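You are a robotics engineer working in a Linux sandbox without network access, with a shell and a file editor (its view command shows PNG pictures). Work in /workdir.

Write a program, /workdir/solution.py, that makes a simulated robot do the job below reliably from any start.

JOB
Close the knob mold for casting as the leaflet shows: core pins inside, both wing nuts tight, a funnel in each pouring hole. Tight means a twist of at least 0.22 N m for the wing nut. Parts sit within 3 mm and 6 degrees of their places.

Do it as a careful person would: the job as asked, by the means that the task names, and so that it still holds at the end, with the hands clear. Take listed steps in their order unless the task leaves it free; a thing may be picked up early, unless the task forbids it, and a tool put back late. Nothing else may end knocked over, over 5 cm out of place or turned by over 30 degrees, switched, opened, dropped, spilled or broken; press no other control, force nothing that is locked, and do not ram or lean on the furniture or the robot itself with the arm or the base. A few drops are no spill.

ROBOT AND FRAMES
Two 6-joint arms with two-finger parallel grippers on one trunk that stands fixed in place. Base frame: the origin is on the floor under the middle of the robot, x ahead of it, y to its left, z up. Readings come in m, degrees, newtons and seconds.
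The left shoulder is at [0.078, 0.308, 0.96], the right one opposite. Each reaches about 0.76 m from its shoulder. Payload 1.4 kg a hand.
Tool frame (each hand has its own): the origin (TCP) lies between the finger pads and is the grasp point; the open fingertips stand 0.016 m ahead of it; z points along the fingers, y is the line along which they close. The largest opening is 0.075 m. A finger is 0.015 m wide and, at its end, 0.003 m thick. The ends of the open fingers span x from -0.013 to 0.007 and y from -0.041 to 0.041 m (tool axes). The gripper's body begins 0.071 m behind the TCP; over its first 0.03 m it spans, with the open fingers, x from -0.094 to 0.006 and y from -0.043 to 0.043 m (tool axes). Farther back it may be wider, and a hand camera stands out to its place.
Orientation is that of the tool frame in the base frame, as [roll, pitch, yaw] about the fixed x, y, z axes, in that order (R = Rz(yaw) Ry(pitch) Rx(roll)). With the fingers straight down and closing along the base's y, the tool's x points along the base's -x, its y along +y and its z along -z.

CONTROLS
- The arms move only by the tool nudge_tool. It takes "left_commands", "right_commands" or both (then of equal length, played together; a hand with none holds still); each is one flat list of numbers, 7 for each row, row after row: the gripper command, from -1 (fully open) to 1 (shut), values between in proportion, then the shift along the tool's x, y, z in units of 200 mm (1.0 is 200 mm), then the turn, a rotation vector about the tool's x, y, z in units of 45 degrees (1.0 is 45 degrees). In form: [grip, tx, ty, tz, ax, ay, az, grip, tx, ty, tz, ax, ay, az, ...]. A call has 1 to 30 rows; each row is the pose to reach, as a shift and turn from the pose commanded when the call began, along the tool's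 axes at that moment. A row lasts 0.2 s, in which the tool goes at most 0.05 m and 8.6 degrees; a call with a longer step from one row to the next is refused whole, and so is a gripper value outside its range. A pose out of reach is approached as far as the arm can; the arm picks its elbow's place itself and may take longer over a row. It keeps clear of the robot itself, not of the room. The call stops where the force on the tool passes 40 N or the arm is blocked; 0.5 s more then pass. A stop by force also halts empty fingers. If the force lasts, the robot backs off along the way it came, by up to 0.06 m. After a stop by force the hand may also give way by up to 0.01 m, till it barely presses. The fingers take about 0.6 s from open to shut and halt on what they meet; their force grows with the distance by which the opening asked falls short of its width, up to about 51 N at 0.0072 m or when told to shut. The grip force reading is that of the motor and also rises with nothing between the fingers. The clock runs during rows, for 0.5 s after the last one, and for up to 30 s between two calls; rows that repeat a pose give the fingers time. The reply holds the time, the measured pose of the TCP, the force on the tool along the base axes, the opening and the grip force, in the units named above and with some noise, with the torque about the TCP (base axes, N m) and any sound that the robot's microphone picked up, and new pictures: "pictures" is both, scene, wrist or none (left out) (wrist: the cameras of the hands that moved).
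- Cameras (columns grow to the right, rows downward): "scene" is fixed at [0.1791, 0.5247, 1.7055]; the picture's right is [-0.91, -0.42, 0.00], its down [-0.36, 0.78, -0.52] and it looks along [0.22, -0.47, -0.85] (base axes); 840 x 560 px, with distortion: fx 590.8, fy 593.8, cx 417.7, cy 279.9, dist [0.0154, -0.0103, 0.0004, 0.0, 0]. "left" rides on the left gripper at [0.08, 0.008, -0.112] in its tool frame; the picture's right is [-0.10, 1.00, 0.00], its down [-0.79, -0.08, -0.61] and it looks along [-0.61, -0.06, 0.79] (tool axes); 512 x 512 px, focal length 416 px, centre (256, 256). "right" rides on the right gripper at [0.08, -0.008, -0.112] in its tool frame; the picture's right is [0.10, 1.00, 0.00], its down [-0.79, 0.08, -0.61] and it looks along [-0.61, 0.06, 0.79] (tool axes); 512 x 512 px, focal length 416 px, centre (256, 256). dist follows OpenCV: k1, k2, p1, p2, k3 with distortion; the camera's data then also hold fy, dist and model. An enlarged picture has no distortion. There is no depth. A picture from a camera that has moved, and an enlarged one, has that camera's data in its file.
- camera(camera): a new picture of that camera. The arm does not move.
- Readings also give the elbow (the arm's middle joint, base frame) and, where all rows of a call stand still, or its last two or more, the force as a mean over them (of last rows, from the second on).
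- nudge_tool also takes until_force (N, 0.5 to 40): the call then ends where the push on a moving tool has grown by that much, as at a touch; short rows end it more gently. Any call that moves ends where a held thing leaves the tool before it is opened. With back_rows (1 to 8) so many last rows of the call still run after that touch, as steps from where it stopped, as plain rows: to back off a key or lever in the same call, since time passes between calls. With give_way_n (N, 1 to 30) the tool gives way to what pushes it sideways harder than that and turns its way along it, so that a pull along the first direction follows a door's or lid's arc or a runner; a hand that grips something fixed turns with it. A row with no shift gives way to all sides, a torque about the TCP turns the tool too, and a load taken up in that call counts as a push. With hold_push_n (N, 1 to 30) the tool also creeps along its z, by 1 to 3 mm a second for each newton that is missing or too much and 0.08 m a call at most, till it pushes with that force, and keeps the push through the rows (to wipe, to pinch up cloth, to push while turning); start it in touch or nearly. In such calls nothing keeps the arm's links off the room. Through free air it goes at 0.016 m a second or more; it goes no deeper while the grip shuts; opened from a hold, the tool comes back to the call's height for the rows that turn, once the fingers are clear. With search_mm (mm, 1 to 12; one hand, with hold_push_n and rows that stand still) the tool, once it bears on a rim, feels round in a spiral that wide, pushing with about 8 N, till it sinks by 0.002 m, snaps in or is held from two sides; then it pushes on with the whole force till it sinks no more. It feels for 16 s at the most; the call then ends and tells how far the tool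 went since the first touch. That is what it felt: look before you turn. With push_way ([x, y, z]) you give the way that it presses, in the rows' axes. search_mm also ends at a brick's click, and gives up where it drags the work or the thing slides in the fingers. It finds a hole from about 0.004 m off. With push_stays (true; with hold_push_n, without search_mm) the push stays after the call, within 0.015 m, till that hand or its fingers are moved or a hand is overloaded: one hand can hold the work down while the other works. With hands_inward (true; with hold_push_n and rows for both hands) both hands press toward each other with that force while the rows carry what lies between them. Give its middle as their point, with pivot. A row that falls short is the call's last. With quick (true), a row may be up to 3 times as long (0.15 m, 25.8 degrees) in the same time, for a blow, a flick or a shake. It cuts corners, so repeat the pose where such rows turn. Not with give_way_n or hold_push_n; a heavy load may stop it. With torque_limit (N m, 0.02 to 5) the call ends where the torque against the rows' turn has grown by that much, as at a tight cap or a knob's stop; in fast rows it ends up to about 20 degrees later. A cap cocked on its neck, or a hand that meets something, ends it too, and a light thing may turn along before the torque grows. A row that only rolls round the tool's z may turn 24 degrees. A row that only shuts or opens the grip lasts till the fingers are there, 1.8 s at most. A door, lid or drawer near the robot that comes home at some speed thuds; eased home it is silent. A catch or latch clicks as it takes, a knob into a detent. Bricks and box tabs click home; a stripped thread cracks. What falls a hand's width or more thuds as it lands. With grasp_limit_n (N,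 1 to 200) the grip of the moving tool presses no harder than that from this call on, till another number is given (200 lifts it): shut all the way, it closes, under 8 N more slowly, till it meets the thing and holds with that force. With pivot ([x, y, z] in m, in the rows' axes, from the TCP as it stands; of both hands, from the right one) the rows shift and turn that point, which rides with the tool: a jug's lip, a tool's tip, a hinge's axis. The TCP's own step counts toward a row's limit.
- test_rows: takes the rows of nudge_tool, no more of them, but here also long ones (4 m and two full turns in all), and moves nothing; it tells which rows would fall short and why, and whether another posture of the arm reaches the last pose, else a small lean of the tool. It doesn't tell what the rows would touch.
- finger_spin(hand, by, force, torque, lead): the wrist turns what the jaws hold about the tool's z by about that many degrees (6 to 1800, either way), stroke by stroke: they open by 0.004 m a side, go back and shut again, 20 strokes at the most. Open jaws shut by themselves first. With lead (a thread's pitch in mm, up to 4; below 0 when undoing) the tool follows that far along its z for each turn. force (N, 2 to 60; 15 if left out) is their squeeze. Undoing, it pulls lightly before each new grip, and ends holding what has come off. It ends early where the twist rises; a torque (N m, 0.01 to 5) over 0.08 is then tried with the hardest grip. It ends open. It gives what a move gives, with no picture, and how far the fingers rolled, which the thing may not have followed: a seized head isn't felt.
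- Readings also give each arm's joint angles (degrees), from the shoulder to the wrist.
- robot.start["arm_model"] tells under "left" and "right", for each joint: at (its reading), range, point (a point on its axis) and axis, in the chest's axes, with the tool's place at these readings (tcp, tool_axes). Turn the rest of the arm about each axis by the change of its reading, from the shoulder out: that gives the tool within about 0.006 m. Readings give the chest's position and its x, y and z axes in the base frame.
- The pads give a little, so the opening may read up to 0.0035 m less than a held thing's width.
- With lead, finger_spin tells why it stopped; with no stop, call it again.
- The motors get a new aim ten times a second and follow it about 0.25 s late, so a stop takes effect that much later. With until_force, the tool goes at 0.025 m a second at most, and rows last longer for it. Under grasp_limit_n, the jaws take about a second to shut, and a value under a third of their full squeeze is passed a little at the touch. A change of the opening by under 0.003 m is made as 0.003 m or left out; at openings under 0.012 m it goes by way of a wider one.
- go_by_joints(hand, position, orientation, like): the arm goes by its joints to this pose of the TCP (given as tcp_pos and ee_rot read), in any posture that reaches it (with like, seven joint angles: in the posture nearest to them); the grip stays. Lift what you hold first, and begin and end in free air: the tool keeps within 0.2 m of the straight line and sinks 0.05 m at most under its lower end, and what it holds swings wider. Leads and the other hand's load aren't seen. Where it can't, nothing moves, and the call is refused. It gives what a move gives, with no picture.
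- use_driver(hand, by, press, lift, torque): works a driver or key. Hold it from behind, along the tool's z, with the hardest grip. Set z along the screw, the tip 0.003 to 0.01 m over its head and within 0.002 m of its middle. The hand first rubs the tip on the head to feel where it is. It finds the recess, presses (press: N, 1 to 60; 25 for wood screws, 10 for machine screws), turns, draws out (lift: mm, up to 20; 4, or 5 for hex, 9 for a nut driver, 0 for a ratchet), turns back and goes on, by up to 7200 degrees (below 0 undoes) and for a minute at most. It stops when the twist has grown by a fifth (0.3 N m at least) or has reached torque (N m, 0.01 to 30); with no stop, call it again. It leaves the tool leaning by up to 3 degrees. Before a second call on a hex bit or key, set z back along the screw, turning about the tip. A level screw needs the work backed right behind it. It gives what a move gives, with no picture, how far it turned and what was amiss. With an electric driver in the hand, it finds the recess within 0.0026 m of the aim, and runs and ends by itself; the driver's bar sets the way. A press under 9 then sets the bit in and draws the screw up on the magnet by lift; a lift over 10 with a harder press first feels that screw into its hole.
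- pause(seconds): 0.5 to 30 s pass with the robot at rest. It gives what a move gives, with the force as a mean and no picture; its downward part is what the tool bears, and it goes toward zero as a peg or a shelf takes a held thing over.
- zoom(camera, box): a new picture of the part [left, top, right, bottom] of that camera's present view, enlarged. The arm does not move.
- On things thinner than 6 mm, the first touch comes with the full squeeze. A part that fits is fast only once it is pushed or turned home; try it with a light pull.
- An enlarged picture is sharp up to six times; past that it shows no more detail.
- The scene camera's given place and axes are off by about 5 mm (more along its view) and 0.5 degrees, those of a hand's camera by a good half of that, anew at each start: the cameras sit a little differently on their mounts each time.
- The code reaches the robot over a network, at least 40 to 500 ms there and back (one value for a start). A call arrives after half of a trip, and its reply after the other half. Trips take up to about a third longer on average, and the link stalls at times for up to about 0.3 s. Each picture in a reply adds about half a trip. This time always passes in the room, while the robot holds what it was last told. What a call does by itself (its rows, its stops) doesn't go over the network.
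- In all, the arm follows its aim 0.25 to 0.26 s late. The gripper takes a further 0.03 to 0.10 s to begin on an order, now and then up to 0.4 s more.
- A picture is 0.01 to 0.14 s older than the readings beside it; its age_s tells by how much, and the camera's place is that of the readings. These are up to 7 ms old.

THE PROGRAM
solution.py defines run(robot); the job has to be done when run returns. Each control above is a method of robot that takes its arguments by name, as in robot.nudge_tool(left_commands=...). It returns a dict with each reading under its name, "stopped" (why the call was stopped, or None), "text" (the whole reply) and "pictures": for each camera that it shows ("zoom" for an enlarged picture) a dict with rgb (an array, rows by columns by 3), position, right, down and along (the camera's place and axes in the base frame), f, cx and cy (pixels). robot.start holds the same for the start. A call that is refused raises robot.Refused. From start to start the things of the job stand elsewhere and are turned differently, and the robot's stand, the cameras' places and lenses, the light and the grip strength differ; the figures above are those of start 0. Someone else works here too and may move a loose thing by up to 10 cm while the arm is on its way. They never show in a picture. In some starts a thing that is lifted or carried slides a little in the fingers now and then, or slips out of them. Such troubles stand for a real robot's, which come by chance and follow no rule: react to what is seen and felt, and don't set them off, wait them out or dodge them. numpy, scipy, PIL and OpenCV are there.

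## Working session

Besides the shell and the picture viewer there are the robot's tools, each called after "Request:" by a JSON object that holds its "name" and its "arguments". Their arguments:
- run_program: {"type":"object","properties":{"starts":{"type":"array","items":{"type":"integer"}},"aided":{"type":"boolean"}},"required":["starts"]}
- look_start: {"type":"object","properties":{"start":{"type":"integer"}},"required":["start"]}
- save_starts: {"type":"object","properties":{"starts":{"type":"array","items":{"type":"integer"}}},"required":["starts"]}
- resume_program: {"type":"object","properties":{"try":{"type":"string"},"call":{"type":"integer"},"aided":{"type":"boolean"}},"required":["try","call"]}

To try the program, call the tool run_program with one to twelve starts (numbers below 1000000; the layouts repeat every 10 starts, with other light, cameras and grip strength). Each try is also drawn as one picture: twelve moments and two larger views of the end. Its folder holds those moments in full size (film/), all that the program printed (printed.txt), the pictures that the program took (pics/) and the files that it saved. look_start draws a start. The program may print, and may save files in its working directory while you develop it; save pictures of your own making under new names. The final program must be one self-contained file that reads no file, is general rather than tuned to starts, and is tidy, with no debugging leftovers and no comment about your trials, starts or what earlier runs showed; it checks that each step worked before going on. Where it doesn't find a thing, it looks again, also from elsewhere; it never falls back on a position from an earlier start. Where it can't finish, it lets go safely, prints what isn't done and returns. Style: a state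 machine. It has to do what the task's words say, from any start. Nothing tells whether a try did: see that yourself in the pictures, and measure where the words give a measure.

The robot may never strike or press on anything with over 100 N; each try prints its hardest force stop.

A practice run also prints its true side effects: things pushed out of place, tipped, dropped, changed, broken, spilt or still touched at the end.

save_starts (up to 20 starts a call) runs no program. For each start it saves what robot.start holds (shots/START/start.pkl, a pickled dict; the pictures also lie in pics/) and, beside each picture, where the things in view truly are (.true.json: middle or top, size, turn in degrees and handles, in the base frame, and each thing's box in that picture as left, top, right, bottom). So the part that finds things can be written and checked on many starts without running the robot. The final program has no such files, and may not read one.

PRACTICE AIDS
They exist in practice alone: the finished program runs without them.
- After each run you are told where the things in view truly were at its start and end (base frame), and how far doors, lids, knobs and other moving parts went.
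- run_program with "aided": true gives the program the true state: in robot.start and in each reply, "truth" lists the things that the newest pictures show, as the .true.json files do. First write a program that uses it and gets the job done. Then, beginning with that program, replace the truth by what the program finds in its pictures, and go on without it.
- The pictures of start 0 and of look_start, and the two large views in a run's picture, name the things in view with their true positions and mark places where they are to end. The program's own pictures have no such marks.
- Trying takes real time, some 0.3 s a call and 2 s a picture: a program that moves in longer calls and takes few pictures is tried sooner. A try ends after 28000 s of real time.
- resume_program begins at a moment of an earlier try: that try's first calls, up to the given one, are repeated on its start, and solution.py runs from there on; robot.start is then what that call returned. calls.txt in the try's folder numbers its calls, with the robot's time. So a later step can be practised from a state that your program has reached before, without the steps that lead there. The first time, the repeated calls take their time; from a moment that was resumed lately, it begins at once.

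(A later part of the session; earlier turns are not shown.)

```bash
cd /workdir && cat src/k_cell.py
```

```text
# ---------------------------------------------------------------- the two arms at the table

def note(*words):
    pass


def trace(tag, view, items):
    pass


class Cell:
    """Both arms and all that is known to stand on the table; moves the arms clear of it."""

    def __init__(self, robot):
        self.robot = robot
        self.arms = [Arm(robot, hand) for hand in ('left', 'right')]
        self.base, self.board, self.leaflet = (Thing(kind, shift(0.38, 0.1, MAT_Z)) for kind in (BASE, BOARD, LEAFLET))
        self.things = [self.base, self.board, self.leaflet]
        self.place_board(self.board.pose, known=False)
        self.sightings = []
        self.working = set(self.arms)       # the arms that are not parked

    def relief(self, *without, more=()):
        held = [arm.load[0] for arm in self.arms if arm.load]
        return Relief([t for t in (*self.things, *more) if t not in without and t not in held], self.board.pose)

    def missing(self):
        """The kinds of which a part is still to be found."""
        return [kind for kind in PARTS if sum(thing.kind is kind for thing in self.things) < len(kind.seats)]

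    def screen(self, view, *without):
        """Note in a view which things may hide others."""
        view.screens = [screen for screen in view.screens if not isinstance(screen[0], Thing)] \
            + [(t, t.shape, t.pose, 0.7 * MM) for t in self.things if t not in (self.board, self.leaflet, *without)]
        return view

    # -- moving

    def route(self, arm, T, relief):
        """Joint angles that lead to a pose: up, across and down, no higher than need be."""
        points = gripper_points(round(arm.opening(), 3))[::2]
        if arm.load:
            thing, hold = arm.load
            points = np.vstack([points, apply(hold, thing.kind.corners), apply(hold, thing.kind.shape.edges[::3, :3])])
        start = arm.pose()
        low, high = arm.chain.limits
        best = None
        for lift in np.arange(0, 0.3, 0.025):
            level = min(start[2, 3], T[2, 3]) + lift
            a, b = (raised(P, max(0.0, level - P[2, 3])) for P in (start, T))
            up, down = np.clip(arm.line(start, a), low, high), np.clip(arm.line(T, b), low, high)
            count = int(np.abs(down[-1] - up[-1]).max() / (3 * DEG)) + 2
            bulge = np.sin(np.linspace(0, np.pi, count))[:, None].clip(0) ** 0.6 * (0, 1, -1.3, 0.3, 0, 0)
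            for stretch in np.arange(0, 41, 10) * DEG:
                across = np.clip(np.linspace(up[-1], down[-1], count) + stretch * bulge, low, high)
                poses = arm.pose(across)
                clear = arm.chain.clearance(across, poses)
                if clear.min() >= min(0.1, clear[0], clear[-1]):
                    break
            least = relief.gaps(poses, points)[:, 2].min()
            if best is None or least > best[0]:
                best = least, [*up[:-1], *across[::2], *down[::-1], arm.joints(T)]
            if least > 15 * MM:
                break
        return best[1]

    def move(self, arm, T, relief):
        if self.missing():
            relief.floor(MAT_Z + 0.05)
        for _ in range(3):
            stopped = arm.play(arm.lead(self.route(arm, T, relief)))
            if not stopped or norm(gap(arm.pose(), T)[:3]) < 8 * MM:
                return
            arm.glide(raised(arm.pose(), 0.03))
            if stopped != 'out of reach':
                break
        raise Setback('the arm was stopped on its way')

    def travel(self, arm, T, relief=None):
        """Take an arm to a pose, with the other one out of the way."""
        for other in self.working - {arm}:
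            self.park(other)
        self.working.add(arm)
        self.move(arm, T, relief or self.relief())

    def park(self, arm):
        self.move(arm, arm.berth, self.relief())
        self.working.discard(arm)

    # -- looking

    def outlooks(self, arm, target, distances, relief, pixel=(0, -0.2)):
        """Poses of the tool from which its camera has a point in view."""
        way = arm.mount[:3, :3] @ unit((*pixel, 1))
        poses = np.array([shift(*target) @ tool_turn(yaw, pitch, roll) @ shift(*-(arm.mount[:3, 3] + distance * way))
                          for yaw in range(-180, 180, 20) for pitch in range(-30, 31, 15) for roll in (-25, 0, 25)
                          for distance in distances])
        poses = poses[arm.room(poses) > 8 * DEG]
        points = gripper_points(0.075)[::2]
        return poses[relief.gaps(poses, points)[:, 2] > 30 * MM]

    def sight_base(self, view, starts, radius):
        """The base's pose as one picture has it, or None."""
        fits = []
        for _ in range(2):
            fits += [fit_pose([view], BASE.shape, T, spread(15, 4), 6 * MM)
                     for _, T in search_pose(view, BASE.shape, starts, radius, level=False, keep=4)]
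            fit = max(fits, key=lambda f: f.support * min(f.count, 350), default=None)
            note('sight', fit and (round(fit.support, 2), fit.count))
            if fit is None or fit.support > 0.85:
                break
            starts, radius = [fit.pose @ turn(EZ, angle * DEG) for angle in range(-6, 7, 2)], 0.02
        return fit.pose if fit and fit.support > 0.72 and fit.count > 200 else None

    def place_board(self, T, known=True):
        """Note where the board lies; till it is measured, the leaflet is taken to lean right behind it.
        The arms park beside the board, or straight ahead as long as its place is a guess."""
        self.board.pose = frame(rot(EZ * wrap(heading(T[:3, 0]), np.pi)), (*T[:2, 3], MAT_Z))
        self.leaflet.pose = self.board.pose @ shift(0.18, 0, TABLE_Z - MAT_Z)
        for arm, other in zip(self.arms, self.arms[::-1]):
            foot = arm.chain.foot
            out = unit((0.19, np.clip(T[1, 3] + 0.54 * arm.side - foot[1], -0.15, 0.15) * known, 0))
            arm.berth = shift(*(foot[:2] + 0.23 * out[:2]), 0.97) @ tool_turn(heading(out) / DEG)
            other.fence = arm.berth[1, 3] - 0.19 * arm.side

    def find_base(self, x, y):
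        """Look for the base around a spot of the table."""
        relief = self.relief()
        relief.floor(0.88)
        arm = self.overlook(np.array([x, y, MAT_Z]), relief, 0.37)
        if arm is None:
            return False
        view = arm.picture()
        starts = [shift(x + dx, y + dy, MAT_Z) @ turn(EZ, yaw * DEG)
                  for dx, dy in product(np.arange(-0.14, 0.15, 0.07), repeat=2) for yaw in range(0, 180, 8)]
        T = self.sight_base(view, starts, 0.045)
        if T is None:
            return False
        self.sightings = [(arm, arm.read(), inv(view.pose) @ T)]
        self.base.pose, _ = calibrate(self.arms, self.sightings, frame(levelled(T)[:3, :3], (*T[:2, 3], MAT_Z)))
        self.place_board(self.base.pose @ turn(EZ, np.pi / 2))
        self.working = set(self.arms)
        return True

    def learn(self, arm):
        """Learn where an arm and its camera truly are from pictures of the base."""
        relief = self.relief()
        relief.floor(0.86)
        poses = self.outlooks(arm, self.base.middle(), (0.26, 0.34), relief)
        joints = arm.joints(poses)
        apart = np.full(len(poses), np.inf)
        views, mount, good = [], arm.mount, 0
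        choice = np.abs(joints - np.median(joints, 0)).sum(1).argmin()
        while good < 7 and len(views) < good + 4:
            apart = np.minimum(apart, np.linalg.norm((joints - joints[choice]) * (2, 2, 1.5, 1, 1, 0.6), axis=1))
            self.travel(arm, poses[choice], relief)
            views.append(arm.picture())
            turns = [self.base.pose @ turn(EZ, angle * DEG) for angle in range(-8, 9, 2)]
            T = self.sight_base(views[-1], turns, 0.05 if good < 2 else 0.025)
            if T is not None:
                self.sightings.append((arm, arm.read(), inv(views[-1].pose) @ T))
                self.base.pose, misses = calibrate(self.arms, self.sightings, self.base.pose)
                good = sum(miss < 2 and by is arm for miss, (by, _, _) in zip(misses, self.sightings))
            choice = apart.argmax()
        for view in views:
            view.pose, view.screens = mount, []
        fit = max((fit_pose(views, finger_lines(arm.opening()), shift(*start), spread(3, 0.3), 5 * MM, None, np.eye(4))
                   for start in 4 * MM * np.vstack([np.eye(3), -np.eye(3)])), key=lambda f: f.support)
        arm.mount = shift(*-fit.pose[:3, 3]) @ mount
        self.base.pose, misses = calibrate(self.arms, self.sightings, self.base.pose)
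        note(arm.hand, 'mount', fit.support, gap(fit.pose, np.eye(4)), (arm.errors[:6] / DEG).round(1).tolist(), arm.errors[6:], misses.round(1).tolist())
        return good >= 4

    def overlook(self, target, relief, distance=0.3, avoid=()):
        """Bring a camera over a point, as steeply as may be but not from the directions to avoid; returns its arm."""
        options = []
        for arm in self.arms:
            poses = self.outlooks(arm, target, (distance,), relief)
            rays = unit((poses @ arm.mount)[:, :3, 3] - target)
            cost = np.arccos(rays[:, 2]) + 0.3 * np.arccos(-poses[:, 2, 2]) + 0.15 * (arm not in self.working) \
                + 0.05 * np.abs(arm.joints(poses) - arm.read()).sum(1) + 2 * np.maximum(20 * DEG - arm.room(poses), 0)
            for eye in avoid:
                cost += 2 * np.maximum(35 * DEG - np.arccos(np.clip(rays @ unit(eye - target), -1, 1)), 0)
            if len(poses):
                options.append((cost.min(), arm, poses[cost.argmin()]))
        if not options:
            return None
        _, arm, T = min(options, key=lambda option: option[0])
        with suppress(Setback):         # a picture from where the arm has got to will do
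            self.travel(arm, T, relief)
        return arm

    def seated(self, *kinds):
        return [thing for thing in self.things if thing.seat is not None and thing.kind in kinds]

    def free_seats(self, kind):
        """The empty places for a kind of part, lined up with the parts that it has to fit."""
        under = {thing.kind: flat(thing.seat) for thing in self.seated(PINK, TEAL, PLATE)}
        first, second, share = {PIN: (PINK, PINK, 0), TEAL: (PINK, PINK, 0), PLATE: (BASE, TEAL, 0.4),
                                FUNNEL: (PLATE, TEAL, 0.3)}.get(kind, (BASE, BASE, 0))
        a, b = under.get(first, np.eye(4)), under.get(second, np.eye(4))
        return [moved(a, share * gap(b, a)) @ seat for seat in kind.seats
                if all(norm(gap(seat, thing.seat)[:2]) > 0.01 for thing in self.seated(kind))]

    def due(self):
        """The kind of part that the leaflet asks for next."""
        return next((kind for kind in PARTS if self.free_seats(kind)), None)

    def on_mold(self, point, margin=0.0):
        return (np.abs(apply(inv(self.base.pose), point)[:2]) < BASE.corners.max(0)[:2] + margin).all()

    def mold(self):
        """The base and all that keeps still on it, as one shape."""
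        shape = Shape().join(BASE.shape, np.eye(4))
        for thing in self.seated(PINK, PIN, TEAL, PLATE, FUNNEL):
            shape.join(thing.kind.shape, thing.seat)
        return shape

    def move_base(self, T):
        self.base.pose = T
        for thing in self.seated(*PARTS):
            thing.pose = T @ thing.seat

    def spot_mold(self, views, radius=0.0, doubt=5.0):
        """Measure where the mold stands."""
        shape, start = self.mold(), self.base.pose
        for view in views:
            self.screen(view, self.base, *self.seated(PINK, PIN, TEAL, PLATE, FUNNEL))
        prior = spread(doubt * np.array([1, 1, 0.6]), doubt * np.array([0.2, 0.2, 0.6]))
        starts = [start]
        if radius:
            turns = [start @ turn(EZ, angle * DEG) for angle in range(-6, 7, 2)]
            starts = [T for _, T in search_pose(views[0], shape, turns, radius, keep=2)]
        fit = best_of(fit_pose(views, shape, T, prior, min(3, 1 + doubt) * MM) for T in starts)
        (fit.support < 0.75 or fit.count < 150 or norm(gap(fit.pose, start)[:3]) > 2.5 * MM) and note('mold', fit.support, fit.count, gap(fit.pose, start))
        if fit.support > 0.55:
            self.move_base(fit.pose)
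        for view in views:
            self.screen(view)
        return fit.support > 0.55

    def find_mold(self):
        """Look for the mold from above, where it stood and round about; a new place takes a second look.
        Returns the arm that sees it."""
        shape, eyes, before = self.mold(), [], self.base.pose
        for _ in range(6):
            relief = self.relief()
            relief.floor(MAT_Z + 0.11)
            arm = self.overlook(self.base.middle(), relief, 0.3, eyes)
            if arm is None:
                break
            view = arm.picture()
            eyes.append(view.pose[:3, 3])
            if self.spot_mold([view], 0.02):
                return arm
            starts = [shift(x, y) @ before @ turn(EZ, yaw * DEG) for x, y in product((-0.07, 0, 0.07), repeat=2)
                      for yaw in range(-48, 49, 6)]
            self.screen(view, self.base, *self.seated(*PARTS))
            fit = best_of(fit_pose([view], shape, T, spread((15, 15, 3), (1, 1, 4)), 6 * MM)
                          for _, T in search_pose(view, shape, starts, 0.045, keep=4))
            self.move_base(fit.pose if fit.support > 0.55 else before)
        raise Setback('the mold is not to be found')

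    def spot_load(self, arm, view, fresh=False):
        """Measure how the thing in the fingers sits. Its distance is the least sure, so that is kept unless it slid."""
        thing, hold = arm.load
        tool = arm.pose()
        before = thing.pose = tool @ hold
        if thing.kind in (PINK, TEAL):
            thing.shape = thing.kind.shape.squeezed(min(arm.opening() / MM + 0.2, 53.3) / 56)
        prior = spread((3, 1.5, 3), (3, 5, 3), tool[:3, :3])
        fit = fit_pose([view], thing.shape, before, prior, 2 * MM, thing)
        for pitches, rolls in ((range(-8, 9, 4), [0]), (range(-60, 61, 6), range(-18, 19, 6))):
            if fit.support < 0.75 or fresh and len(rolls) == 1:
                poses = [tool @ turn(EY, a * DEG) @ turn(EX, b * DEG) @ hold for a in pitches for b in rolls]
                if not thing.kind.small:
                    skew = rotvec(aligning(hold[:3, 1], EY * np.sign(hold[1, 1])))
                    poses += [tool @ shift(z=7 * MM) @ turn(skew, share) @ shift(z=-7 * MM) @ hold
                              for share in np.linspace(0, 1, int(norm(skew) / (2.5 * DEG)) + 1)[1:]]
                found = search_pose(view, thing.shape, poses, 8 * MM, thing, level=False, keep=3)
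                fit = best_of([fit, *(fit_pose([view], thing.shape, T, prior, 3 * MM, thing) for _, T in found)])
        step = gap(fit.pose, before)
        slid = np.linalg.norm(view.project(apply(fit.pose, thing.kind.corners))
                              - view.project(apply(before, thing.kind.corners)), axis=1).mean() / view.scale(thing.middle())
        (slid > 0.5 * MM or fit.support < 0.75) and note('load', fit.support, fit.count, slid / MM, np.r_[step[:3] @ tool[:3, :3], step[3:] @ tool[:3, :3]])
        if fit.support < 0.45:
            return False
        if fresh or slid > 0.5 * MM or not thing.kind.small:
            ray = unit(thing.middle() - view.pose[:3, 3])
            deeper = ray * np.dot(apply(fit.pose, thing.kind.middle) - thing.middle(), ray)
            thing.pose = shift(*(-0.5 * deeper * (thing.kind.small and slid < 2.5 * MM))) @ fit.pose
            arm.load = thing, inv(tool) @ thing.pose
        return True
```

```bash
cd /workdir && cat src/a_geo.py src/l_find.py
```

```text
from contextlib import suppress
from enum import Enum, auto
from functools import lru_cache
from itertools import accumulate, product

import cv2
import numpy as np
from scipy import ndimage
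from scipy.spatial import ConvexHull
from scipy.spatial.transform import Rotation

MM = 1e-3
DEG = np.pi / 180
EX, EY, EZ = np.eye(3)


# ---------------------------------------------------------------- frames

def norm(v):
    return float(np.linalg.norm(v))


def unit(v):
    v = np.asarray(v, float)
    return v / np.maximum(np.linalg.norm(v, axis=-1, keepdims=True), 1e-12)


def rot(vector):
    return cv2.Rodrigues(np.asarray(vector, float))[0]


def rotvec(R):
    return Rotation.from_matrix(R).as_rotvec()


def frame(R=None, p=(0, 0, 0)):
    T = np.eye(4)
    if R is not None:
        T[:3, :3] = R
    T[:3, 3] = p
    return T


def shift(x=0.0, y=0.0, z=0.0):
    return frame(None, (x, y, z))


def turn(axis, angle):
    return frame(rot(np.asarray(axis, float) * angle))


def inv(T):
    return frame(T[:3, :3].T, -T[:3, :3].T @ T[:3, 3])


def apply(T, points):
    return np.asarray(points, float) @ T[:3, :3].T + T[:3, 3]


def moved(T, step):
    """T shifted by step[:3] and turned about its own origin by step[3:], both in the outer axes."""
    return frame(rot(step[3:]) @ T[:3, :3], T[:3, 3] + step[:3])


def gap(A, B):
    """The step that takes B to A."""
    return np.r_[A[:3, 3] - B[:3, 3], rotvec(A[:3, :3] @ B[:3, :3].T)]


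def raised(T, dz):
    return shift(z=dz) @ T


def heading(v):
    return float(np.arctan2(v[1], v[0]))


def wrap(angle, period=2 * np.pi):
    return (angle + period / 2) % period - period / 2


def tilt(T):
    return float(np.arccos(np.clip(T[2, 2], -1, 1)))


def aligning(a, b):
    """The smallest rotation that takes direction a to direction b."""
    axis = np.cross(a, b)
    return rot(unit(axis) * np.arctan2(norm(axis), np.dot(a, b)))


def tool_turn(yaw, pitch=0.0, roll=0.0):
    """The tool pointing down, leant by pitch toward its camera's far side and by roll sideways (degrees)."""
    return turn(EZ, yaw * DEG) @ turn(EY, -pitch * DEG) @ turn(EX, roll * DEG) @ turn(EY, np.pi)


def levelled(T):
    return frame(aligning(T[:3, 2], EZ) @ T[:3, :3], T[:3, 3])


def flat(T):
    """Where a pose lies and how it is turned, seen from above."""
    return frame(rot(EZ * wrap(heading(T[:3, 0]), np.pi)), (*T[:2, 3], 0))


# ---------------------------------------------------------------- finding the parts

def peaks(merit, least, apart, most):
    """The pixels of the highest peaks of a map."""
    merit, found = merit.copy(), []
    while len(found) < most and merit.max() > least:
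        v, u = np.unravel_index(merit.argmax(), merit.shape)
        found.append(np.array([u, v], float))
        cv2.circle(merit, (int(u), int(v)), int(apart), 0, -1)
    return found


def recognise(view, kind, poses, radius, own=None):
    """The best fit of a resting part that has about one of the poses."""
    fits = []
    for _, T in search_pose(view, kind.shape, poses, radius, own, keep=3, longest=0.045 * kind.small):
        slant = 2 if not kind.small else 0.7 if kind.round and abs(T[2, 2]) > 0.97 else 8
        fits.append(fit_pose([view], kind.shape, T, spread((20, 20, 2 if kind.small else 4), (slant, slant, 10)), 4 * MM, own))
    fit = soundest(view, kind, fits)
    for _ in range(2):
        if 0.3 < fit.support < 0.85:
            ray = unit(apply(fit.pose, kind.middle) - view.pose[:3, 3])
            other = soundest(view, kind, [fit_pose([view], kind.shape, shift(*(ray * deeper)) @ fit.pose, spread(4, 8), 1.5 * MM, own)
                                          for deeper in (-7 * MM, 0, 7 * MM)])
            if other.support < fit.support + 0.08:
                break
            fit = soundest(view, kind, [fit, other])
    return fit


def soundest(view, kind, fits):
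    """The best of some fits, where those count less that have most of the part out of sight."""
    return max(fits, key=lambda fit: fit.support * min(share_seen(view, kind, fit), 0.5), default=best_of([]))


def share_seen(view, kind, fit):
    return fit.count and fit.count / len(kind.shape.contour(apply(inv(fit.pose), view.pose[:3, 3]))[0])


def colour_share(view, kind, T, colour):
    """How much of a part's body shows the colour of a kind."""
    points = apply(T, np.vstack([hull.centre + share * (hull.corners - hull.centre) for hull in kind.shape.hulls
                                 for share in (0.2, 0.4, 0.6)]))
    return colour.tinted(view.sample(view.project(points)[None])).mean()


def likely(view, kind, T):
    """Whether the colours agree: the halves have one outline, and a cavity has the circles of a pin."""
    note('   colour', kind.name, colour_share(view, kind, T, PINK if kind.small else kind))
    return colour_share(view, kind, T, PINK) < 0.6 if kind.small else colour_share(view, kind, T, kind) > 0.3


class Finder(Cell):
    """Searches the board and the table round it."""

    AREA = (0.215, 0.39)

    def survey(self):
        """Look over the board: where it lies, where the leaflet stands and where the large parts are."""
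        views, relief = [], self.relief()
        relief.floor(0.84)
        for x, y in ((-1, -3), (1, -3), (1, -1), (-1, -1), (-1, 1), (1, 1), (1, 3), (-1, 3)):
            arm = self.overlook(apply(self.board.pose, (0.09 * x, 0.09 * y, 0)), relief)
            if arm:
                views.append(self.screen(arm.picture()))
        self.study(views)

    def study(self, views):
        fit = fit_pose(views, BOARD.shape, self.board.pose, spread((10, 10, 1), (0.2, 0.2, 2)), 12 * MM)
        if fit.support > 0.4:
            self.place_board(fit.pose)
        self.find_leaflet(views)
        self.find_blocks(views)

    def find_leaflet(self, views):
        """The leaflet's lower edge is the line at which the table's colour gives way to pale paper."""
        table = self.board.pose @ shift(z=TABLE_Z - MAT_Z)
        grid = np.stack(np.mgrid[0.12:0.32:0.002, -0.4:0.4:0.005, :1], -1)[:, :, 0]
        points, steps = apply(table, grid), []
        for view in views:
            colour = cv2.cvtColor(view.sample(view.project(points)), cv2.COLOR_RGB2HSV)[..., 1]
            seen = view.shows(points.reshape(-1, 3)).reshape(colour.shape) & (grid[..., 0] > 0.168)
            steps.append(np.where(seen & np.roll(seen, 4, 0), np.roll(colour, 4, 0) - colour, 0))
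        step = np.sum(steps, 0) / np.maximum(np.count_nonzero(steps, 0), 1)
        x, y, yaw = np.mgrid[0.176:0.27:0.002, -0.15:0.151:0.01, -12:12.1:1].reshape(3, -1, 1)
        along = np.linspace(-0.21, 0.21, 43)
        merit = ndimage.map_coordinates(step, [(x + 0.004 - along * np.sin(yaw * DEG) - 0.12) / 0.002,
                                               (y + along * np.cos(yaw * DEG) + 0.4) / 0.005], order=1).mean(1)
        best = merit.argmax()
        note('leaflet', merit[best], x[best, 0], y[best, 0], yaw[best, 0])
        if merit[best] > 0.05:
            self.leaflet.pose = table @ shift(x[best, 0], y[best, 0]) @ turn(EZ, yaw[best, 0] * DEG)

    def unexplained(self, view, on_things=False):
        """The pixels that show the table's working area, or what lies on it, and nothing that is known."""
        pixels = np.stack(np.meshgrid(*(np.arange(2, n, 4) for n in view.size)), -1).reshape(-1, 2)
        points = view.on_level(pixels, MAT_Z + 2 * MM)
        kept = view.screens
        view.screens = [screen for screen in kept if not on_things or not isinstance(screen[0], Thing)] \
            + [(t, t.shape, t.pose, 0.0) for t in (self.leaflet, self.board)[:1 if on_things else 2]]
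        free = (np.abs(apply(inv(self.board.pose), points)[:, :2]) < self.AREA).all(1) & view.shows(points, border=0)
        view.screens = kept
        free = cv2.erode(np.uint8(free.reshape(view.size[::-1] // 4)), np.ones((5, 5), np.uint8))
        return cv2.resize(free, tuple(view.size), interpolation=cv2.INTER_NEAREST)

    def resting(self, kind, spot):
        """The poses that a part may have near a spot, its own seats among them."""
        seats = [self.base.pose @ seat for seat in self.free_seats(kind)] if kind is self.due() else []
        return kind.lying(spot) + [T @ twin for T in seats if norm((T[:3, 3] - spot)[:2]) < 0.025
                                   for twin in (PIN.twins[:12] if kind is NUT else [np.eye(4)])]

    def find_blocks(self, views, on_things=False):
        """Find the missing large parts by their colours and outlines."""
        relief = self.relief()
        for kind in (kind for kind in self.missing() if not kind.small):
            leads = []
            for view in views:
                scale = view.scale(view.on_level(view.centre, MAT_Z))
                tinted = np.float32(kind.tinted(view.smooth) * self.unexplained(self.screen(view), on_things))
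                merit = cv2.GaussianBlur(tinted, (0, 0), 0.02 * scale)
                leads += [(merit[int(v), int(u)], view, (u, v)) for u, v in peaks(merit, 0.3, 0.06 * scale, 3)]
            best = 0, None
            for _, view, pixel in sorted(leads, key=lambda lead: -lead[0]):
                fit = recognise(view, kind, self.resting(kind, relief.under(view, pixel)), 0.07 if kind is PLATE else 0.04)
                seen = share_seen(view, kind, fit)
                note('block', kind.name, fit.support, seen)
                if fit.support > kind.proof and seen > 0.45 and fit.support * seen > best[0] and likely(view, kind, fit.pose):
                    best = fit.support * seen, fit.pose
                if best[0] > 0.7:
                    break
            if best[0]:
                self.things.append(Thing(kind, best[1]))

    def hints(self, view, on_things=False):
        """Pixels round which unexplained edges run in many directions, as they do at a small part."""
        size = 0.02 * view.scale(view.on_level(view.centre, MAT_Z))
        maps = np.maximum(view.edge_maps(1) - 0.2, 0) * self.unexplained(view, on_things)
        busy = np.sort([cv2.GaussianBlur(m, (0, 0), size / 3) for m in maps], axis=0)[:5].mean(0) * size
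        return [(busy[int(v), int(u)], (u, v)) for u, v in peaks(busy, 0.15, 1.25 * size, 6)]

    def settle(self, view, thing, fit):
        """A fit's pose. One picture tells the distance of a small lying part poorly, so that is moved along the line
        of sight till it rests on something."""
        kind, rested = thing.kind, fit
        if not kind.small or abs(fit.pose[2, 2]) > 0.9 or self.on_mold(apply(fit.pose, kind.middle)):
            return fit.pose
        relief, prior = self.relief(thing), spread((5, 5, 0.1 if kind is NUT else 2), 8)
        for _ in range(2):
            ray = unit(apply(rested.pose, kind.middle) - view.pose[:3, 3])
            depth = relief.fall(apply(rested.pose, kind.corners), ray, 24 * MM)
            if depth is not None:
                rested = fit_pose([view], kind.shape, shift(*(ray * depth)) @ rested.pose, prior, 1.5 * MM, thing)
        note('   settle', fit.support, rested.support, gap(rested.pose, fit.pose))
        sunk = rested.pose[2, 3] > fit.pose[2, 3]
        return rested.pose if rested.support > fit.support - (0.35 if sunk else 0.15) else fit.pose

    def identify(self, view, spot, thorough):
        """The missing small part that a picture shows near a spot, or None. If thorough, also one that leans on something."""
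        finds = []
        for leaning in (False, True)[:1 + thorough]:
            for kind in (kind for kind in self.missing() if kind.small):
                fit = recognise(view, kind, kind.tumbled(spot) if leaning else self.resting(kind, spot), 0.028)
                found, seen = Thing(kind, fit.pose), share_seen(view, kind, fit)
                note('   try', kind.name, fit.support, seen, tilt(fit.pose) / DEG) if fit.support > 0.6 else None
                apart = all(norm(found.middle() - thing.middle()) > 0.018 for thing in self.things if thing.kind.small)
                if seen > 0.5 and fit.support > kind.proof + 0.25 * (1 - seen) and apart and likely(view, kind, fit.pose):
                    found.pose = self.settle(view, found, fit)
                    finds.append((fit.support + 0.15 * (kind is not PIN), found))
            if any(merit > 0.94 for merit, _ in finds):
                break
        return max(finds, key=lambda find: find[0], default=(0, None))[1]

    def examine(self, arm, spot, thorough):
        """See in an enlarged picture whether a missing small part lies at a spot."""
        view = self.screen(arm.picture(spot + 0.04 * np.array(list(product((-1, 1), (-1, 1), (0, 1))))))
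        found = self.identify(view, spot, thorough)
        note('examine', (spot / MM).round().tolist(), thorough, found and found.kind.name)
        trace('examine', view, [(found.shape, found.pose)] if found else [])
        if found:
            self.things.append(found)
        return found is not None

    def search(self, around=None, views=36):
        """Look for the missing parts, nearest a place first, and again from other sides."""
        spots = apply(self.board.pose, list(product(*(np.arange(0.015 - half, half, 0.02) for half in self.AREA), [0.01])))
        spots = spots[spots[:, 0] > STAND_X + 0.03]
        near = np.exp(-0.5 * (np.linalg.norm(spots[:, None] - spots, axis=-1) / 0.06) ** 2)
        weight = np.ones(len(spots)) if around is None else np.exp(-np.linalg.norm((spots - around)[:, :2], axis=1) / 0.08)
        looks, eyes = np.zeros(len(spots)), []
        for _ in range(views):
            if not self.missing():
                break
            relief = self.relief()
            aim = (near @ (weight * 0.05 ** looks)).argmax()
            target, again = spots[aim], looks[aim]
            looks += 0.3 * near[aim]
            arm = self.overlook(target, relief, avoid=[eye for at, eye in eyes if norm(at - target) < 0.08])
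            if arm is None:
                continue
            view = self.screen(arm.picture())
            trace('search', view, [])
            eyes.append((target, view.pose[:3, 3]))
            for on_things in (False, True)[:1 + (around is not None and norm((target - around)[:2]) < 0.1)]:
                self.find_blocks([view], on_things)
                for merit, pixel in self.hints(self.screen(view), on_things):
                    spot = relief.under(view, pixel)
                    at = np.linalg.norm((spots - spot)[:, :2], axis=1).argmin()
                    fresh = looks[at] < again + 1.1 and merit > 0.75 * 0.4 ** int(looks[at])
                    if fresh and any(kind.small for kind in self.missing()) \
                            and self.unexplained(self.screen(view), on_things)[int(pixel[1]), int(pixel[0])]:
                        if not self.examine(arm, spot, bool(merit > 1.0)) and merit > 1.3 and looks[at] < 1:
                            weight[at] *= 400
            looks += view.shows(spots, border=25)

    def spot(self, arm, thing, radius):
        """Look at a resting thing from where the hand is, and note where it lies."""
        view = self.screen(arm.picture(thing.corners(radius)))
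        kind, middle = thing.kind, thing.middle()
        turns = [0] if kind.round and tilt(thing.pose) < 15 * DEG else (0, -5, 5, -10, 10)
        fit = recognise(view, kind, [shift(*middle) @ turn(EZ, angle * DEG) @ shift(*-middle) @ thing.pose for angle in turns], radius, thing)
        floor = (*middle[:2], apply(thing.pose, kind.corners)[:, 2].min())
        for poses, enough in ((kind.lying, 0.8), (kind.tumbled, 0.7 * kind.small)):
            if fit.support < enough:
                fit = soundest(view, kind, [fit, recognise(view, kind, poses(floor), radius, thing)])
        note('spot', kind.name, fit.support, fit.count, gap(fit.pose, thing.pose))
        trace('spot', view, [(kind.shape, fit.pose)])
        if fit.support > 0.5:
            thing.pose = self.settle(view, thing, fit)
        return fit.support > 0.5
```

```bash
cd /workdir && cat src/h_room.py src/i_plan.py src/f_kin.py
```

```text
# ---------------------------------------------------------------- what stands on the table

class Thing:
    def __init__(self, kind, pose):
        self.kind, self.pose, self.shape = kind, pose, kind.shape
        self.seat = None        # its pose on the base, once it is put in

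    def middle(self):
        return apply(self.pose, self.kind.middle)

    def corners(self, margin=0.0):
        """The corners of a box around the thing."""
        low, high = self.kind.corners.min(0) - margin, self.kind.corners.max(0) + margin
        return apply(self.pose, list(product(*zip(low, high))))


class Relief:
    """How high things stand over each spot of the table."""

    CELL, ORIGIN, SIZE = 2 * MM, np.array([-0.1, -0.9]), (560, 920)

    def __init__(self, things, board):
        self.board = board
        self.height = np.full(self.SIZE, TABLE_Z, np.float32)
        self.spots = np.stack(np.mgrid[:self.SIZE[0], :self.SIZE[1]], -1) * self.CELL + self.ORIGIN
        ahead, across = np.moveaxis((self.spots - board[:2, 3]) @ board[:2, :2], -1, 0)
        across = np.abs(across)
        self.height[across > np.where(ahead > -0.02, 0.365, 0.42)] = TABLE_Z + 0.08      # whatever stands beside the board
        self.height[across > 0.64] = 2.0                    # the table may end at a wall
        self.height[self.spots[..., 0] < STAND_X] = STAND_Z + 5 * MM
        for thing in things:
            for hull in thing.kind.shape.hulls:
                self._raise(hull, thing.pose)
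        self.grown = [cv2.dilate(self.height, cv2.getStructuringElement(cv2.MORPH_ELLIPSE, (size, size)))
                      for size in (3, 7, 15)]

    def floor(self, height):
        """Take every spot to be filled up to a height."""
        self.grown = [np.maximum(grown, np.float32(height)) for grown in self.grown]

    def _cells(self, points):
        return tuple(np.clip((points[..., k] - float(self.ORIGIN[k])) / self.CELL + 0.5, 0, self.SIZE[k] - 1)
                     .astype(np.int32) for k in range(2))

    def _raise(self, hull, T):
        i, j = self._cells(apply(T, hull.corners))
        window = np.s_[i.min():i.max() + 1, j.min():j.max() + 1]
        normals = hull.planes[:, :3] @ T[:3, :3].T
        up = np.where(np.abs(normals[:, 2]) < 1e-6, 1e-6, normals[:, 2])
        bound = (normals @ T[:3, 3] - hull.planes[:, 3] + 0.3 * MM - self.spots[window] @ normals[:, :2].T) / up
        top, bottom = bound[..., up > 0].min(-1), bound[..., up < 0].max(-1)
        self.height[window] = np.where(top >= bottom, np.maximum(self.height[window], top), self.height[window])

    def top(self, points):
        return self.height[self._cells(np.asarray(points))]

    def at(self, points, level=0):
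        return self.grown[level][self._cells(np.asarray(points))]

    def under(self, view, pixel):
        """The spot that lies just under what a pixel shows."""
        points = view.on_level(pixel, np.arange(0.85, TABLE_Z, -2 * MM)[:, None])
        floor = self.top(points)
        first = np.argmax(points[:, 2] < floor + 10 * MM)
        return np.r_[points[first, :2], floor[first]]

    def lift(self, thing):
        """How far a thing has to be raised to rest on the relief, as far as an error of measurement can explain."""
        points = apply(thing.pose, np.vstack([thing.kind.corners, thing.kind.shape.edges[:, :3]]))
        gaps = points[:, 2] - self.top(points)
        gaps = gaps[gaps > -7 * MM]
        return float(np.clip(-gaps.min(), -6 * MM, 7 * MM)) if len(gaps) else 0.0

    def fall(self, points, way, most):
        """How far points can move along a downward way, or have to go back, to rest on the relief; None if over most."""
        steps = np.arange(-most, most, 0.5 * MM)
        places = points + steps[:, None, None] * way
        sunk = (places[..., 2] < cv2.erode(self.height, np.ones((3, 3), np.uint8))[self._cells(places)]).any(1)
        return steps[sunk.argmax()] if sunk.any() and not sunk[0] else None

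    def gaps(self, poses, points, margins=0.0):
        """For each pose, the least height of its points over the relief, grown by 2, 6 and 14 mm."""
        gaps = np.zeros((len(poses), 3))
        points = np.c_[points, np.ones(len(points))].astype(np.float32)
        for first in range(0, len(poses), 200):
            world = points @ np.asarray(poses[first:first + 200], np.float32)[:, :3].transpose(0, 2, 1)
            i, j = self._cells(world)
            cells, bottom = i * self.SIZE[1] + j, world[..., 2] - np.float32(margins)
            for level, grown in enumerate(self.grown):
                gaps[first:first + 200, level] = (bottom - grown.take(cells)).min(1)
        return gaps

    def crowding(self, poses, opening):
        """A cost for each pose of the hand, infinite where it would touch something."""
        points = gripper_points(opening)
        far = np.linalg.norm(points - (0, 0, 0.015), axis=1) - opening / 2
        margins = 0.04 * np.maximum(far, 0)
        gaps = np.zeros((len(poses), 3))
        for some in (np.s_[::23], np.s_[::1]):
            free = gaps[:, 0] >= 0
            gaps[free] = self.gaps(poses[free], points[some], margins[some])
        return np.where(gaps[:, 0] < 0, np.inf, 3.0 * (gaps[:, 1] < 0) + 0.7 * (gaps[:, 2] < 0))


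# ---------------------------------------------------------------- choosing arm, grasp and way

def strain(arm, poses, opening, rise=25 * MM):
    """A cost for working at each pose of the tool and up to a rise above it, infinite where the arm can't."""
    room = np.minimum(arm.room(poses, opening), arm.chain.room(arm.joints(raised(poses, rise))) + 2 * DEG) / DEG
    lean = np.arccos(np.clip(-poses[..., 2, 2], -1, 1)) / DEG
    return np.where(room < 3, np.inf, np.maximum(14 - room, 0) ** 2 / 40 + (lean / 35) ** 2)


class Station:
    """A place where a part is taken up or let go: for each arm and grasp, the best pose of the tool and its cost."""

    def __init__(self, arms, relief, grasps, poses, costs=0.0, slack=0.0, rise=25 * MM):
        tools = np.asarray(poses)[:, None] @ np.array([grasp.pose for grasp in grasps])
        level = (np.abs(tools[..., 2, 1]) < np.sin(30 * DEG)) & (tools[..., 2, 2] < -np.cos(66 * DEG))
        for i, grasp in enumerate(grasps):
            if grasp.rough:
                level[:, i] &= np.asarray(poses)[:, 2, :3] @ grasp.up > np.cos(30 * DEG)
        table = np.full((len(arms), *level.shape), np.inf)
        openings = np.array([grasp.opening for grasp in grasps])
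        for opening in set(openings):
            asked = level & (openings == opening)
            table[:, asked] = [strain(arm, tools[asked], opening, rise) for arm in arms]
            asked = np.isfinite(table).any(0) & (openings == opening)
            table[:, asked] += relief.crowding(raised(tools[asked], slack), opening)
        table += np.reshape(costs, (-1, 1))
        self.costs, best = table.min(1), table.argmin(1)
        self.tools, self.parts = tools[best, np.arange(len(grasps))], np.asarray(poses)[best]


class Leg:
    """One carry: the arm, its grasp, and the part's pose at the end, which is either its seat or a stop on the mat."""

    def __init__(self, arm, grasp, end, final, cost):
        self.arm, self.grasp, self.end, self.final, self.cost = arm, grasp, end, final, cost
        self.thing = self.start = None      # the part, and its pose at the outset as this grasp sees it


def free_spots(relief, kind, arms):
    """Places on the mat with room for the part: (pose of the spot, its cost), a few turns at each of a few places."""
    x, y, yaw = (a.ravel() for a in np.meshgrid(np.arange(-0.14, 0.14, 0.015), np.arange(-0.3, 0.31, 0.015),
                                                np.arange(12) * np.pi / 6))
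    half = np.ptp(apply(kind.rests[0][0], kind.corners), axis=0)[:2] / 2
    footprint = np.array([(u, v, 0) for u in np.linspace(-1, 1, 13) * half[0] for v in np.linspace(-1, 1, 5) * half[1]])
    spots = np.tile(np.eye(4), (len(x), 1, 1))
    spots[:, :3, :3], spots[:, 0, 3], spots[:, 1, 3] = Rotation.from_euler('z', yaw).as_matrix(), x, y
    on_mat = (np.abs(footprint @ spots[:, :2, :3].transpose(0, 2, 1) + spots[:, None, :2, 3]) < (0.15, 0.32)).all((1, 2))
    spots, yaw = relief.board @ spots[on_mat], yaw[on_mat]
    gaps = relief.gaps(spots, footprint)
    clutter = cv2.GaussianBlur(np.clip(relief.height - MAT_Z, 0, 0.05), (0, 0), 18)[relief._cells(spots[:, :3, 3])]
    chosen = []
    for arm in arms:
        reach = np.linalg.norm(spots[:, :2, 3] - arm.chain.foot[:2], axis=1)
        cost = np.where(gaps[:, 1] < -MM, np.inf, 300 * clutter + (gaps[:, 2] < -MM) + ((reach - 0.39) / 0.08) ** 2)
        for angle in set(yaw):
            left = np.where(yaw == angle, cost, np.inf)
            for _ in range(3):
                best = left.argmin()
                if np.isfinite(left[best]):
                    chosen.append((spots[best], min(0.3 * left[best], 3.0)))
                left[np.linalg.norm(spots[:, :2, 3] - spots[best, :2, 3], axis=1) < 0.09] = np.inf
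    return chosen


def plan_carry(arms, relief, kind, grasps, outset, goal, direct):
    """The first leg of the cheapest way to a station, by way of the mat where need be or where it may not be direct.

    outset is the cost of beginning with each arm and grasp."""
    extra = np.array([grasp.cost for grasp in grasps])
    options = [(goal.costs + (0 if direct else np.inf), goal, True)]
    if (outset + extra + options[0][0]).min() > 9:
        stops = []
        for spot, spot_cost in free_spots(relief, kind, arms):
            for rest, puts in kind.rests:
                take = Station(arms, relief, grasps, kind.equals(spot @ rest))
                poses, costs = zip(*((T, 3 * off) for put, off in puts for T in kind.equals(spot @ put)))
                stops.append((take, take if len(puts) == 1 else Station(arms, relief, grasps, poses, costs), spot_cost + 6))
        for _ in range(3):
            onward = np.min([goal.costs, *(costs for costs, _, _ in options)], axis=0)
            options[1:] = [(put.costs + cost + (take.costs + extra + onward).min(), put, False)
                           for take, put, cost in stops]
    costs, station, final = min(options, key=lambda option: (outset + extra + option[0]).min())
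    total = outset + extra + costs
    best = np.unravel_index(total.argmin(), total.shape)
    if not np.isfinite(total[best]):
        return None
    return Leg(arms[best[0]], grasps[best[1]], station.parts[best], final, float(total[best]))


def plan_push(arms, around, relief, thing):
    """An arm, and its poses before and after a push with shut fingers that leaves a thing easier to take; or None.

    The relief around the thing is without it."""
    kind, start = thing.kind, raised(thing.pose, around.lift(thing))
    middle, corners = apply(start, kind.middle), apply(start, kind.corners)
    outline = np.vstack([kind.corners, kind.shape.edges[::3, :3]])
    extra = np.array([grasp.cost for grasp in kind.grasps])

    def prospect(step):
        stray = (20 if kind.small else 3) * DEG
        ends = [shift(*(middle + step)) @ turn(EZ, yaw) @ shift(*-middle) @ start for yaw in (-stray, 0, stray)]
        far = min(norm((middle + step - arm.chain.foot)[:2]) for arm in arms)
        return np.mean([min((Station(arms, around, kind.grasps, kind.equals(T)).costs + extra).min(), 30 + 200 * abs(far - 0.39))
                        for T in ends])

    def stances(arm, spot):
        axis = np.cross(unit((middle - arm.chain.foot) * (1, 1, 0)), EZ)
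        return np.array([shift(*spot) @ shift(z=lean / 12 * MM) @ turn(axis, lean * DEG) @ tool_turn(yaw) @ shift(z=-15 * MM)
                         for lean in range(0, 49, 8) for yaw in range(0, 360, 15)])

    def borne(way, length):
        """Whether the thing's middle is still over what it rests on, a little past the end of a push."""
        line = middle + (length + 6 * MM) * way + np.outer(np.linspace(-1, 1, 60), np.cross(EZ, way)) * span
        return around.top(line).max() > bottom - 4 * MM

    bottom, span = corners[:, 2].min(), 0.4 * np.ptp(kind.corners[:, 0])
    if kind.small:
        angles, lengths = np.arange(0, 360, 15) * DEG, (0.025, 0.05, 0.08)
    else:
        angles, lengths = heading(start[:3, 0]) + np.arange(4) * np.pi / 2, (0.013, 0.019, 0.025, 0.05)
    best = np.inf, None
    for angle, length in product(angles, lengths):
        way = np.array([np.cos(angle), np.sin(angle), 0])
        path = np.array([shift(*(way * s)) @ start for s in np.arange(5 * MM, length + 0.01, 5 * MM)])
        end = middle + length * way
        inside = (np.abs(apply(inv(around.board), end)[:2]) < (0.2, 0.36)).all() and end[0] > STAND_X + 0.07
        if not inside or around.gaps(path, outline)[:, 0].min() < -3 * MM or not (kind.small or borne(way, length)):
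            continue
        touch = middle - ((middle - corners) @ way).max() * way
        touch[2] = bottom + 2.5 * MM if kind.small else max(around.at(touch - 8 * MM * way, 1) + 2.5 * MM, bottom - 3.5 * MM)
        ways = []
        for arm, spare in product(arms, np.arange(8, 29, 5) * MM):
            firsts, lasts = stances(arm, touch - spare * way), stances(arm, touch + (length - spare + 4 * MM) * way)
            costs = np.maximum(strain(arm, firsts, 0.0), strain(arm, lasts, 0.0))
            for poses, room in ((firsts, relief), (raised(firsts, 0.02), relief), ((firsts + lasts) / 2, around), (lasts, around)):
                costs[costs < np.inf] += 0.3 * room.crowding(poses[costs < np.inf], 0.0)
            ways.append((costs.min() + 70 * spare, (arm, firsts[costs.argmin()], lasts[costs.argmin()])))
        cost, push = min(ways, key=lambda option: option[0])
        if cost < best[0]:
            best = min(best, (cost + 20 * length + prospect(length * way), push), key=lambda option: option[0])
    return best[1]


# ---------------------------------------------------------------- arm kinematics

class Chain:
    """The six joints of one arm, in radians and in the base frame."""

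    USED = [0, 1, 3, 4, 5, 6]
    LEAST_BEND = 22 * DEG       # the arm doesn't follow its aim well with a straighter elbow
    MOST_SWAY = 58 * DEG        # or with the hand bent farther to the side

    def __init__(self, start, hand):
        model = start['arm_model'][hand]
        chest = frame(np.array(start['chest axes'], float).T, start['chest position'])
        self.at = np.array(model['at'])[self.USED] * DEG
        self.range = np.array(model['range'])[self.USED] * DEG
        self.points = apply(chest, np.array(model['point'])[self.USED])
        self.axes = unit(np.array(model['axis'])[self.USED] @ chest[:3, :3].T)
        self.twists = np.zeros((6, 4, 4))
        self.twists[:, :3, :3] = np.cross(np.eye(3), self.axes[:, None])
        self.twists[:, :3, 3] = np.cross(self.points, self.axes)
        U, _, V = np.linalg.svd(np.array(model['tool_axes'], float).T)
        self.tool = chest @ frame(U @ V, model['tcp'])
        foot, shoulder, elbow, wrist = self.points[:4]
        self.foot = np.array([foot[0], foot[1], shoulder[2]])
        self.lead = norm((shoulder - foot)[:2])
        self.upper, self.fore = norm(elbow - shoulder), norm(wrist - elbow)
        cross = self.points[4] + self.axes[4] * np.dot(self.points[5] - self.points[4], self.axes[4])
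        self.neck = norm(cross - wrist)
        self.cross = apply(inv(self.tool), cross)
        self.signs = np.array([np.sign(self.axes[0][2]), 1, 1, 1, 0, -np.sign(self.axes[5] @ self.tool[:3, 2])])
        self.signs[4] = np.sign(self.axes[4] @ np.cross(self.tool[:3, 2], self.axes[3]))
        self.zero = np.zeros(6)
        self.zero = wrap(self.at - self.solve(self.tool))
        self.range[4] = np.clip(self.range[4], self.zero[4] - self.MOST_SWAY, self.zero[4] + self.MOST_SWAY)
        self.limits = self.range.T + ((4 * DEG,), (-4 * DEG,))
        self.limits[0, 2] = self.zero[2] + self.LEAST_BEND

    def links(self, q):
        """How each joint's link has moved from where the model has it."""
        angle = (q - self.at)[..., None, None]
        turns = np.eye(4) + np.sin(angle) * self.twists + (1 - np.cos(angle)) * (self.twists @ self.twists)
        return list(accumulate(np.moveaxis(turns, -3, 0), np.matmul))

    def pose(self, q):
        return self.links(q)[-1] @ self.tool

    def solve(self, T, least_bend=0.0):
        """Joint angles (elbow up) for tool poses; toward a pose out of reach the elbow keeps a least bend."""
        x, z = T[..., :3, 0], T[..., :3, 2]
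        cross = T[..., :3, :3] @ self.cross + T[..., :3, 3] - self.foot
        bearing = np.arctan2(cross[..., 1], cross[..., 0])
        out = np.stack([np.cos(bearing), np.sin(bearing), 0 * bearing], -1)
        side = np.cross(EZ, out)
        lean = np.arcsin(np.clip((z * side).sum(-1), -1, 1))
        dip = np.arctan2((z * out).sum(-1), z[..., 2]) % (2 * np.pi)
        r = (cross * out).sum(-1) - self.neck * np.sin(dip) - self.lead
        h = cross[..., 2] - self.neck * np.cos(dip)
        fold = (r * r + h * h - self.upper ** 2 - self.fore ** 2) / (2 * self.upper * self.fore)
        bend = np.arccos(np.clip(fold, -1, np.cos(least_bend)))
        lift = np.arctan2(r, h) - np.arctan2(self.fore * np.sin(bend), self.upper + self.fore * np.cos(bend))
        back = unit(np.cross(side, z))
        roll = np.arctan2((np.cross(x, back) * z).sum(-1), (x * back).sum(-1))
        return np.stack([bearing, lift, bend, dip - lift - bend, lean, roll], -1) * self.signs + self.zero

    def room(self, q):
        """How far (radians) the tightest joint is from its limit; a straight elbow counts as a limit."""
        room = np.minimum(q - self.range[:, 0], self.range[:, 1] - q).min(-1)
        return np.minimum(room, q[..., 2] - self.zero[2] - self.LEAST_BEND - DEG)

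    def clearance(self, q, T):
        """How far the hand's camera, heel and tips stay from the middle line of the arm's own foot and upper arm."""
        bearing, lift = np.moveaxis(((q - self.zero) * self.signs)[..., :2], -1, 0)
        upper = np.stack([np.sin(lift) * np.cos(bearing), np.sin(lift) * np.sin(bearing), np.cos(lift)], -1)
        gaps = []
        for point in ((0.08, 0, -0.112), (-0.08, 0, -0.085), (0, 0, 0)):
            p = T[..., :3, :3] @ point + T[..., :3, 3] - self.foot
            for way, length in ((upper, self.upper), (-EZ, 0.1)):
                along = np.clip((p * way).sum(-1, keepdims=True), 0, length)
                gaps.append(np.linalg.norm(p - along * way, axis=-1))
        return np.min(gaps, axis=0)

    def headroom(self, q, opening):
        """How far the fingers and the gripper's body stay from the zone that the robot keeps clear round its stand."""
        points = [(x * MM, side * (opening / 2 + thick * MM), z * MM, 1)
                  for z, *ends, thick in FINGER_CUTS for x in ends for side in (-1, 1)]
        world = points @ np.swapaxes(self.pose(q), -1, -2)
        return np.maximum(world[..., 0] - STAND_X - 10 * MM, world[..., 2] - STAND_Z - 28 * MM).min(-1)

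    def jacobian(self, q):
        links = np.array(self.links(q))
        T, axes = links[-1] @ self.tool, np.einsum('nij,nj->ni', links[:, :3, :3], self.axes)
        points = np.einsum('nij,nj->ni', links[:, :3, :3], self.points) + links[:, :3, 3]
        return np.vstack([np.cross(axes, T[:3, 3] - points).T, axes.T])
```

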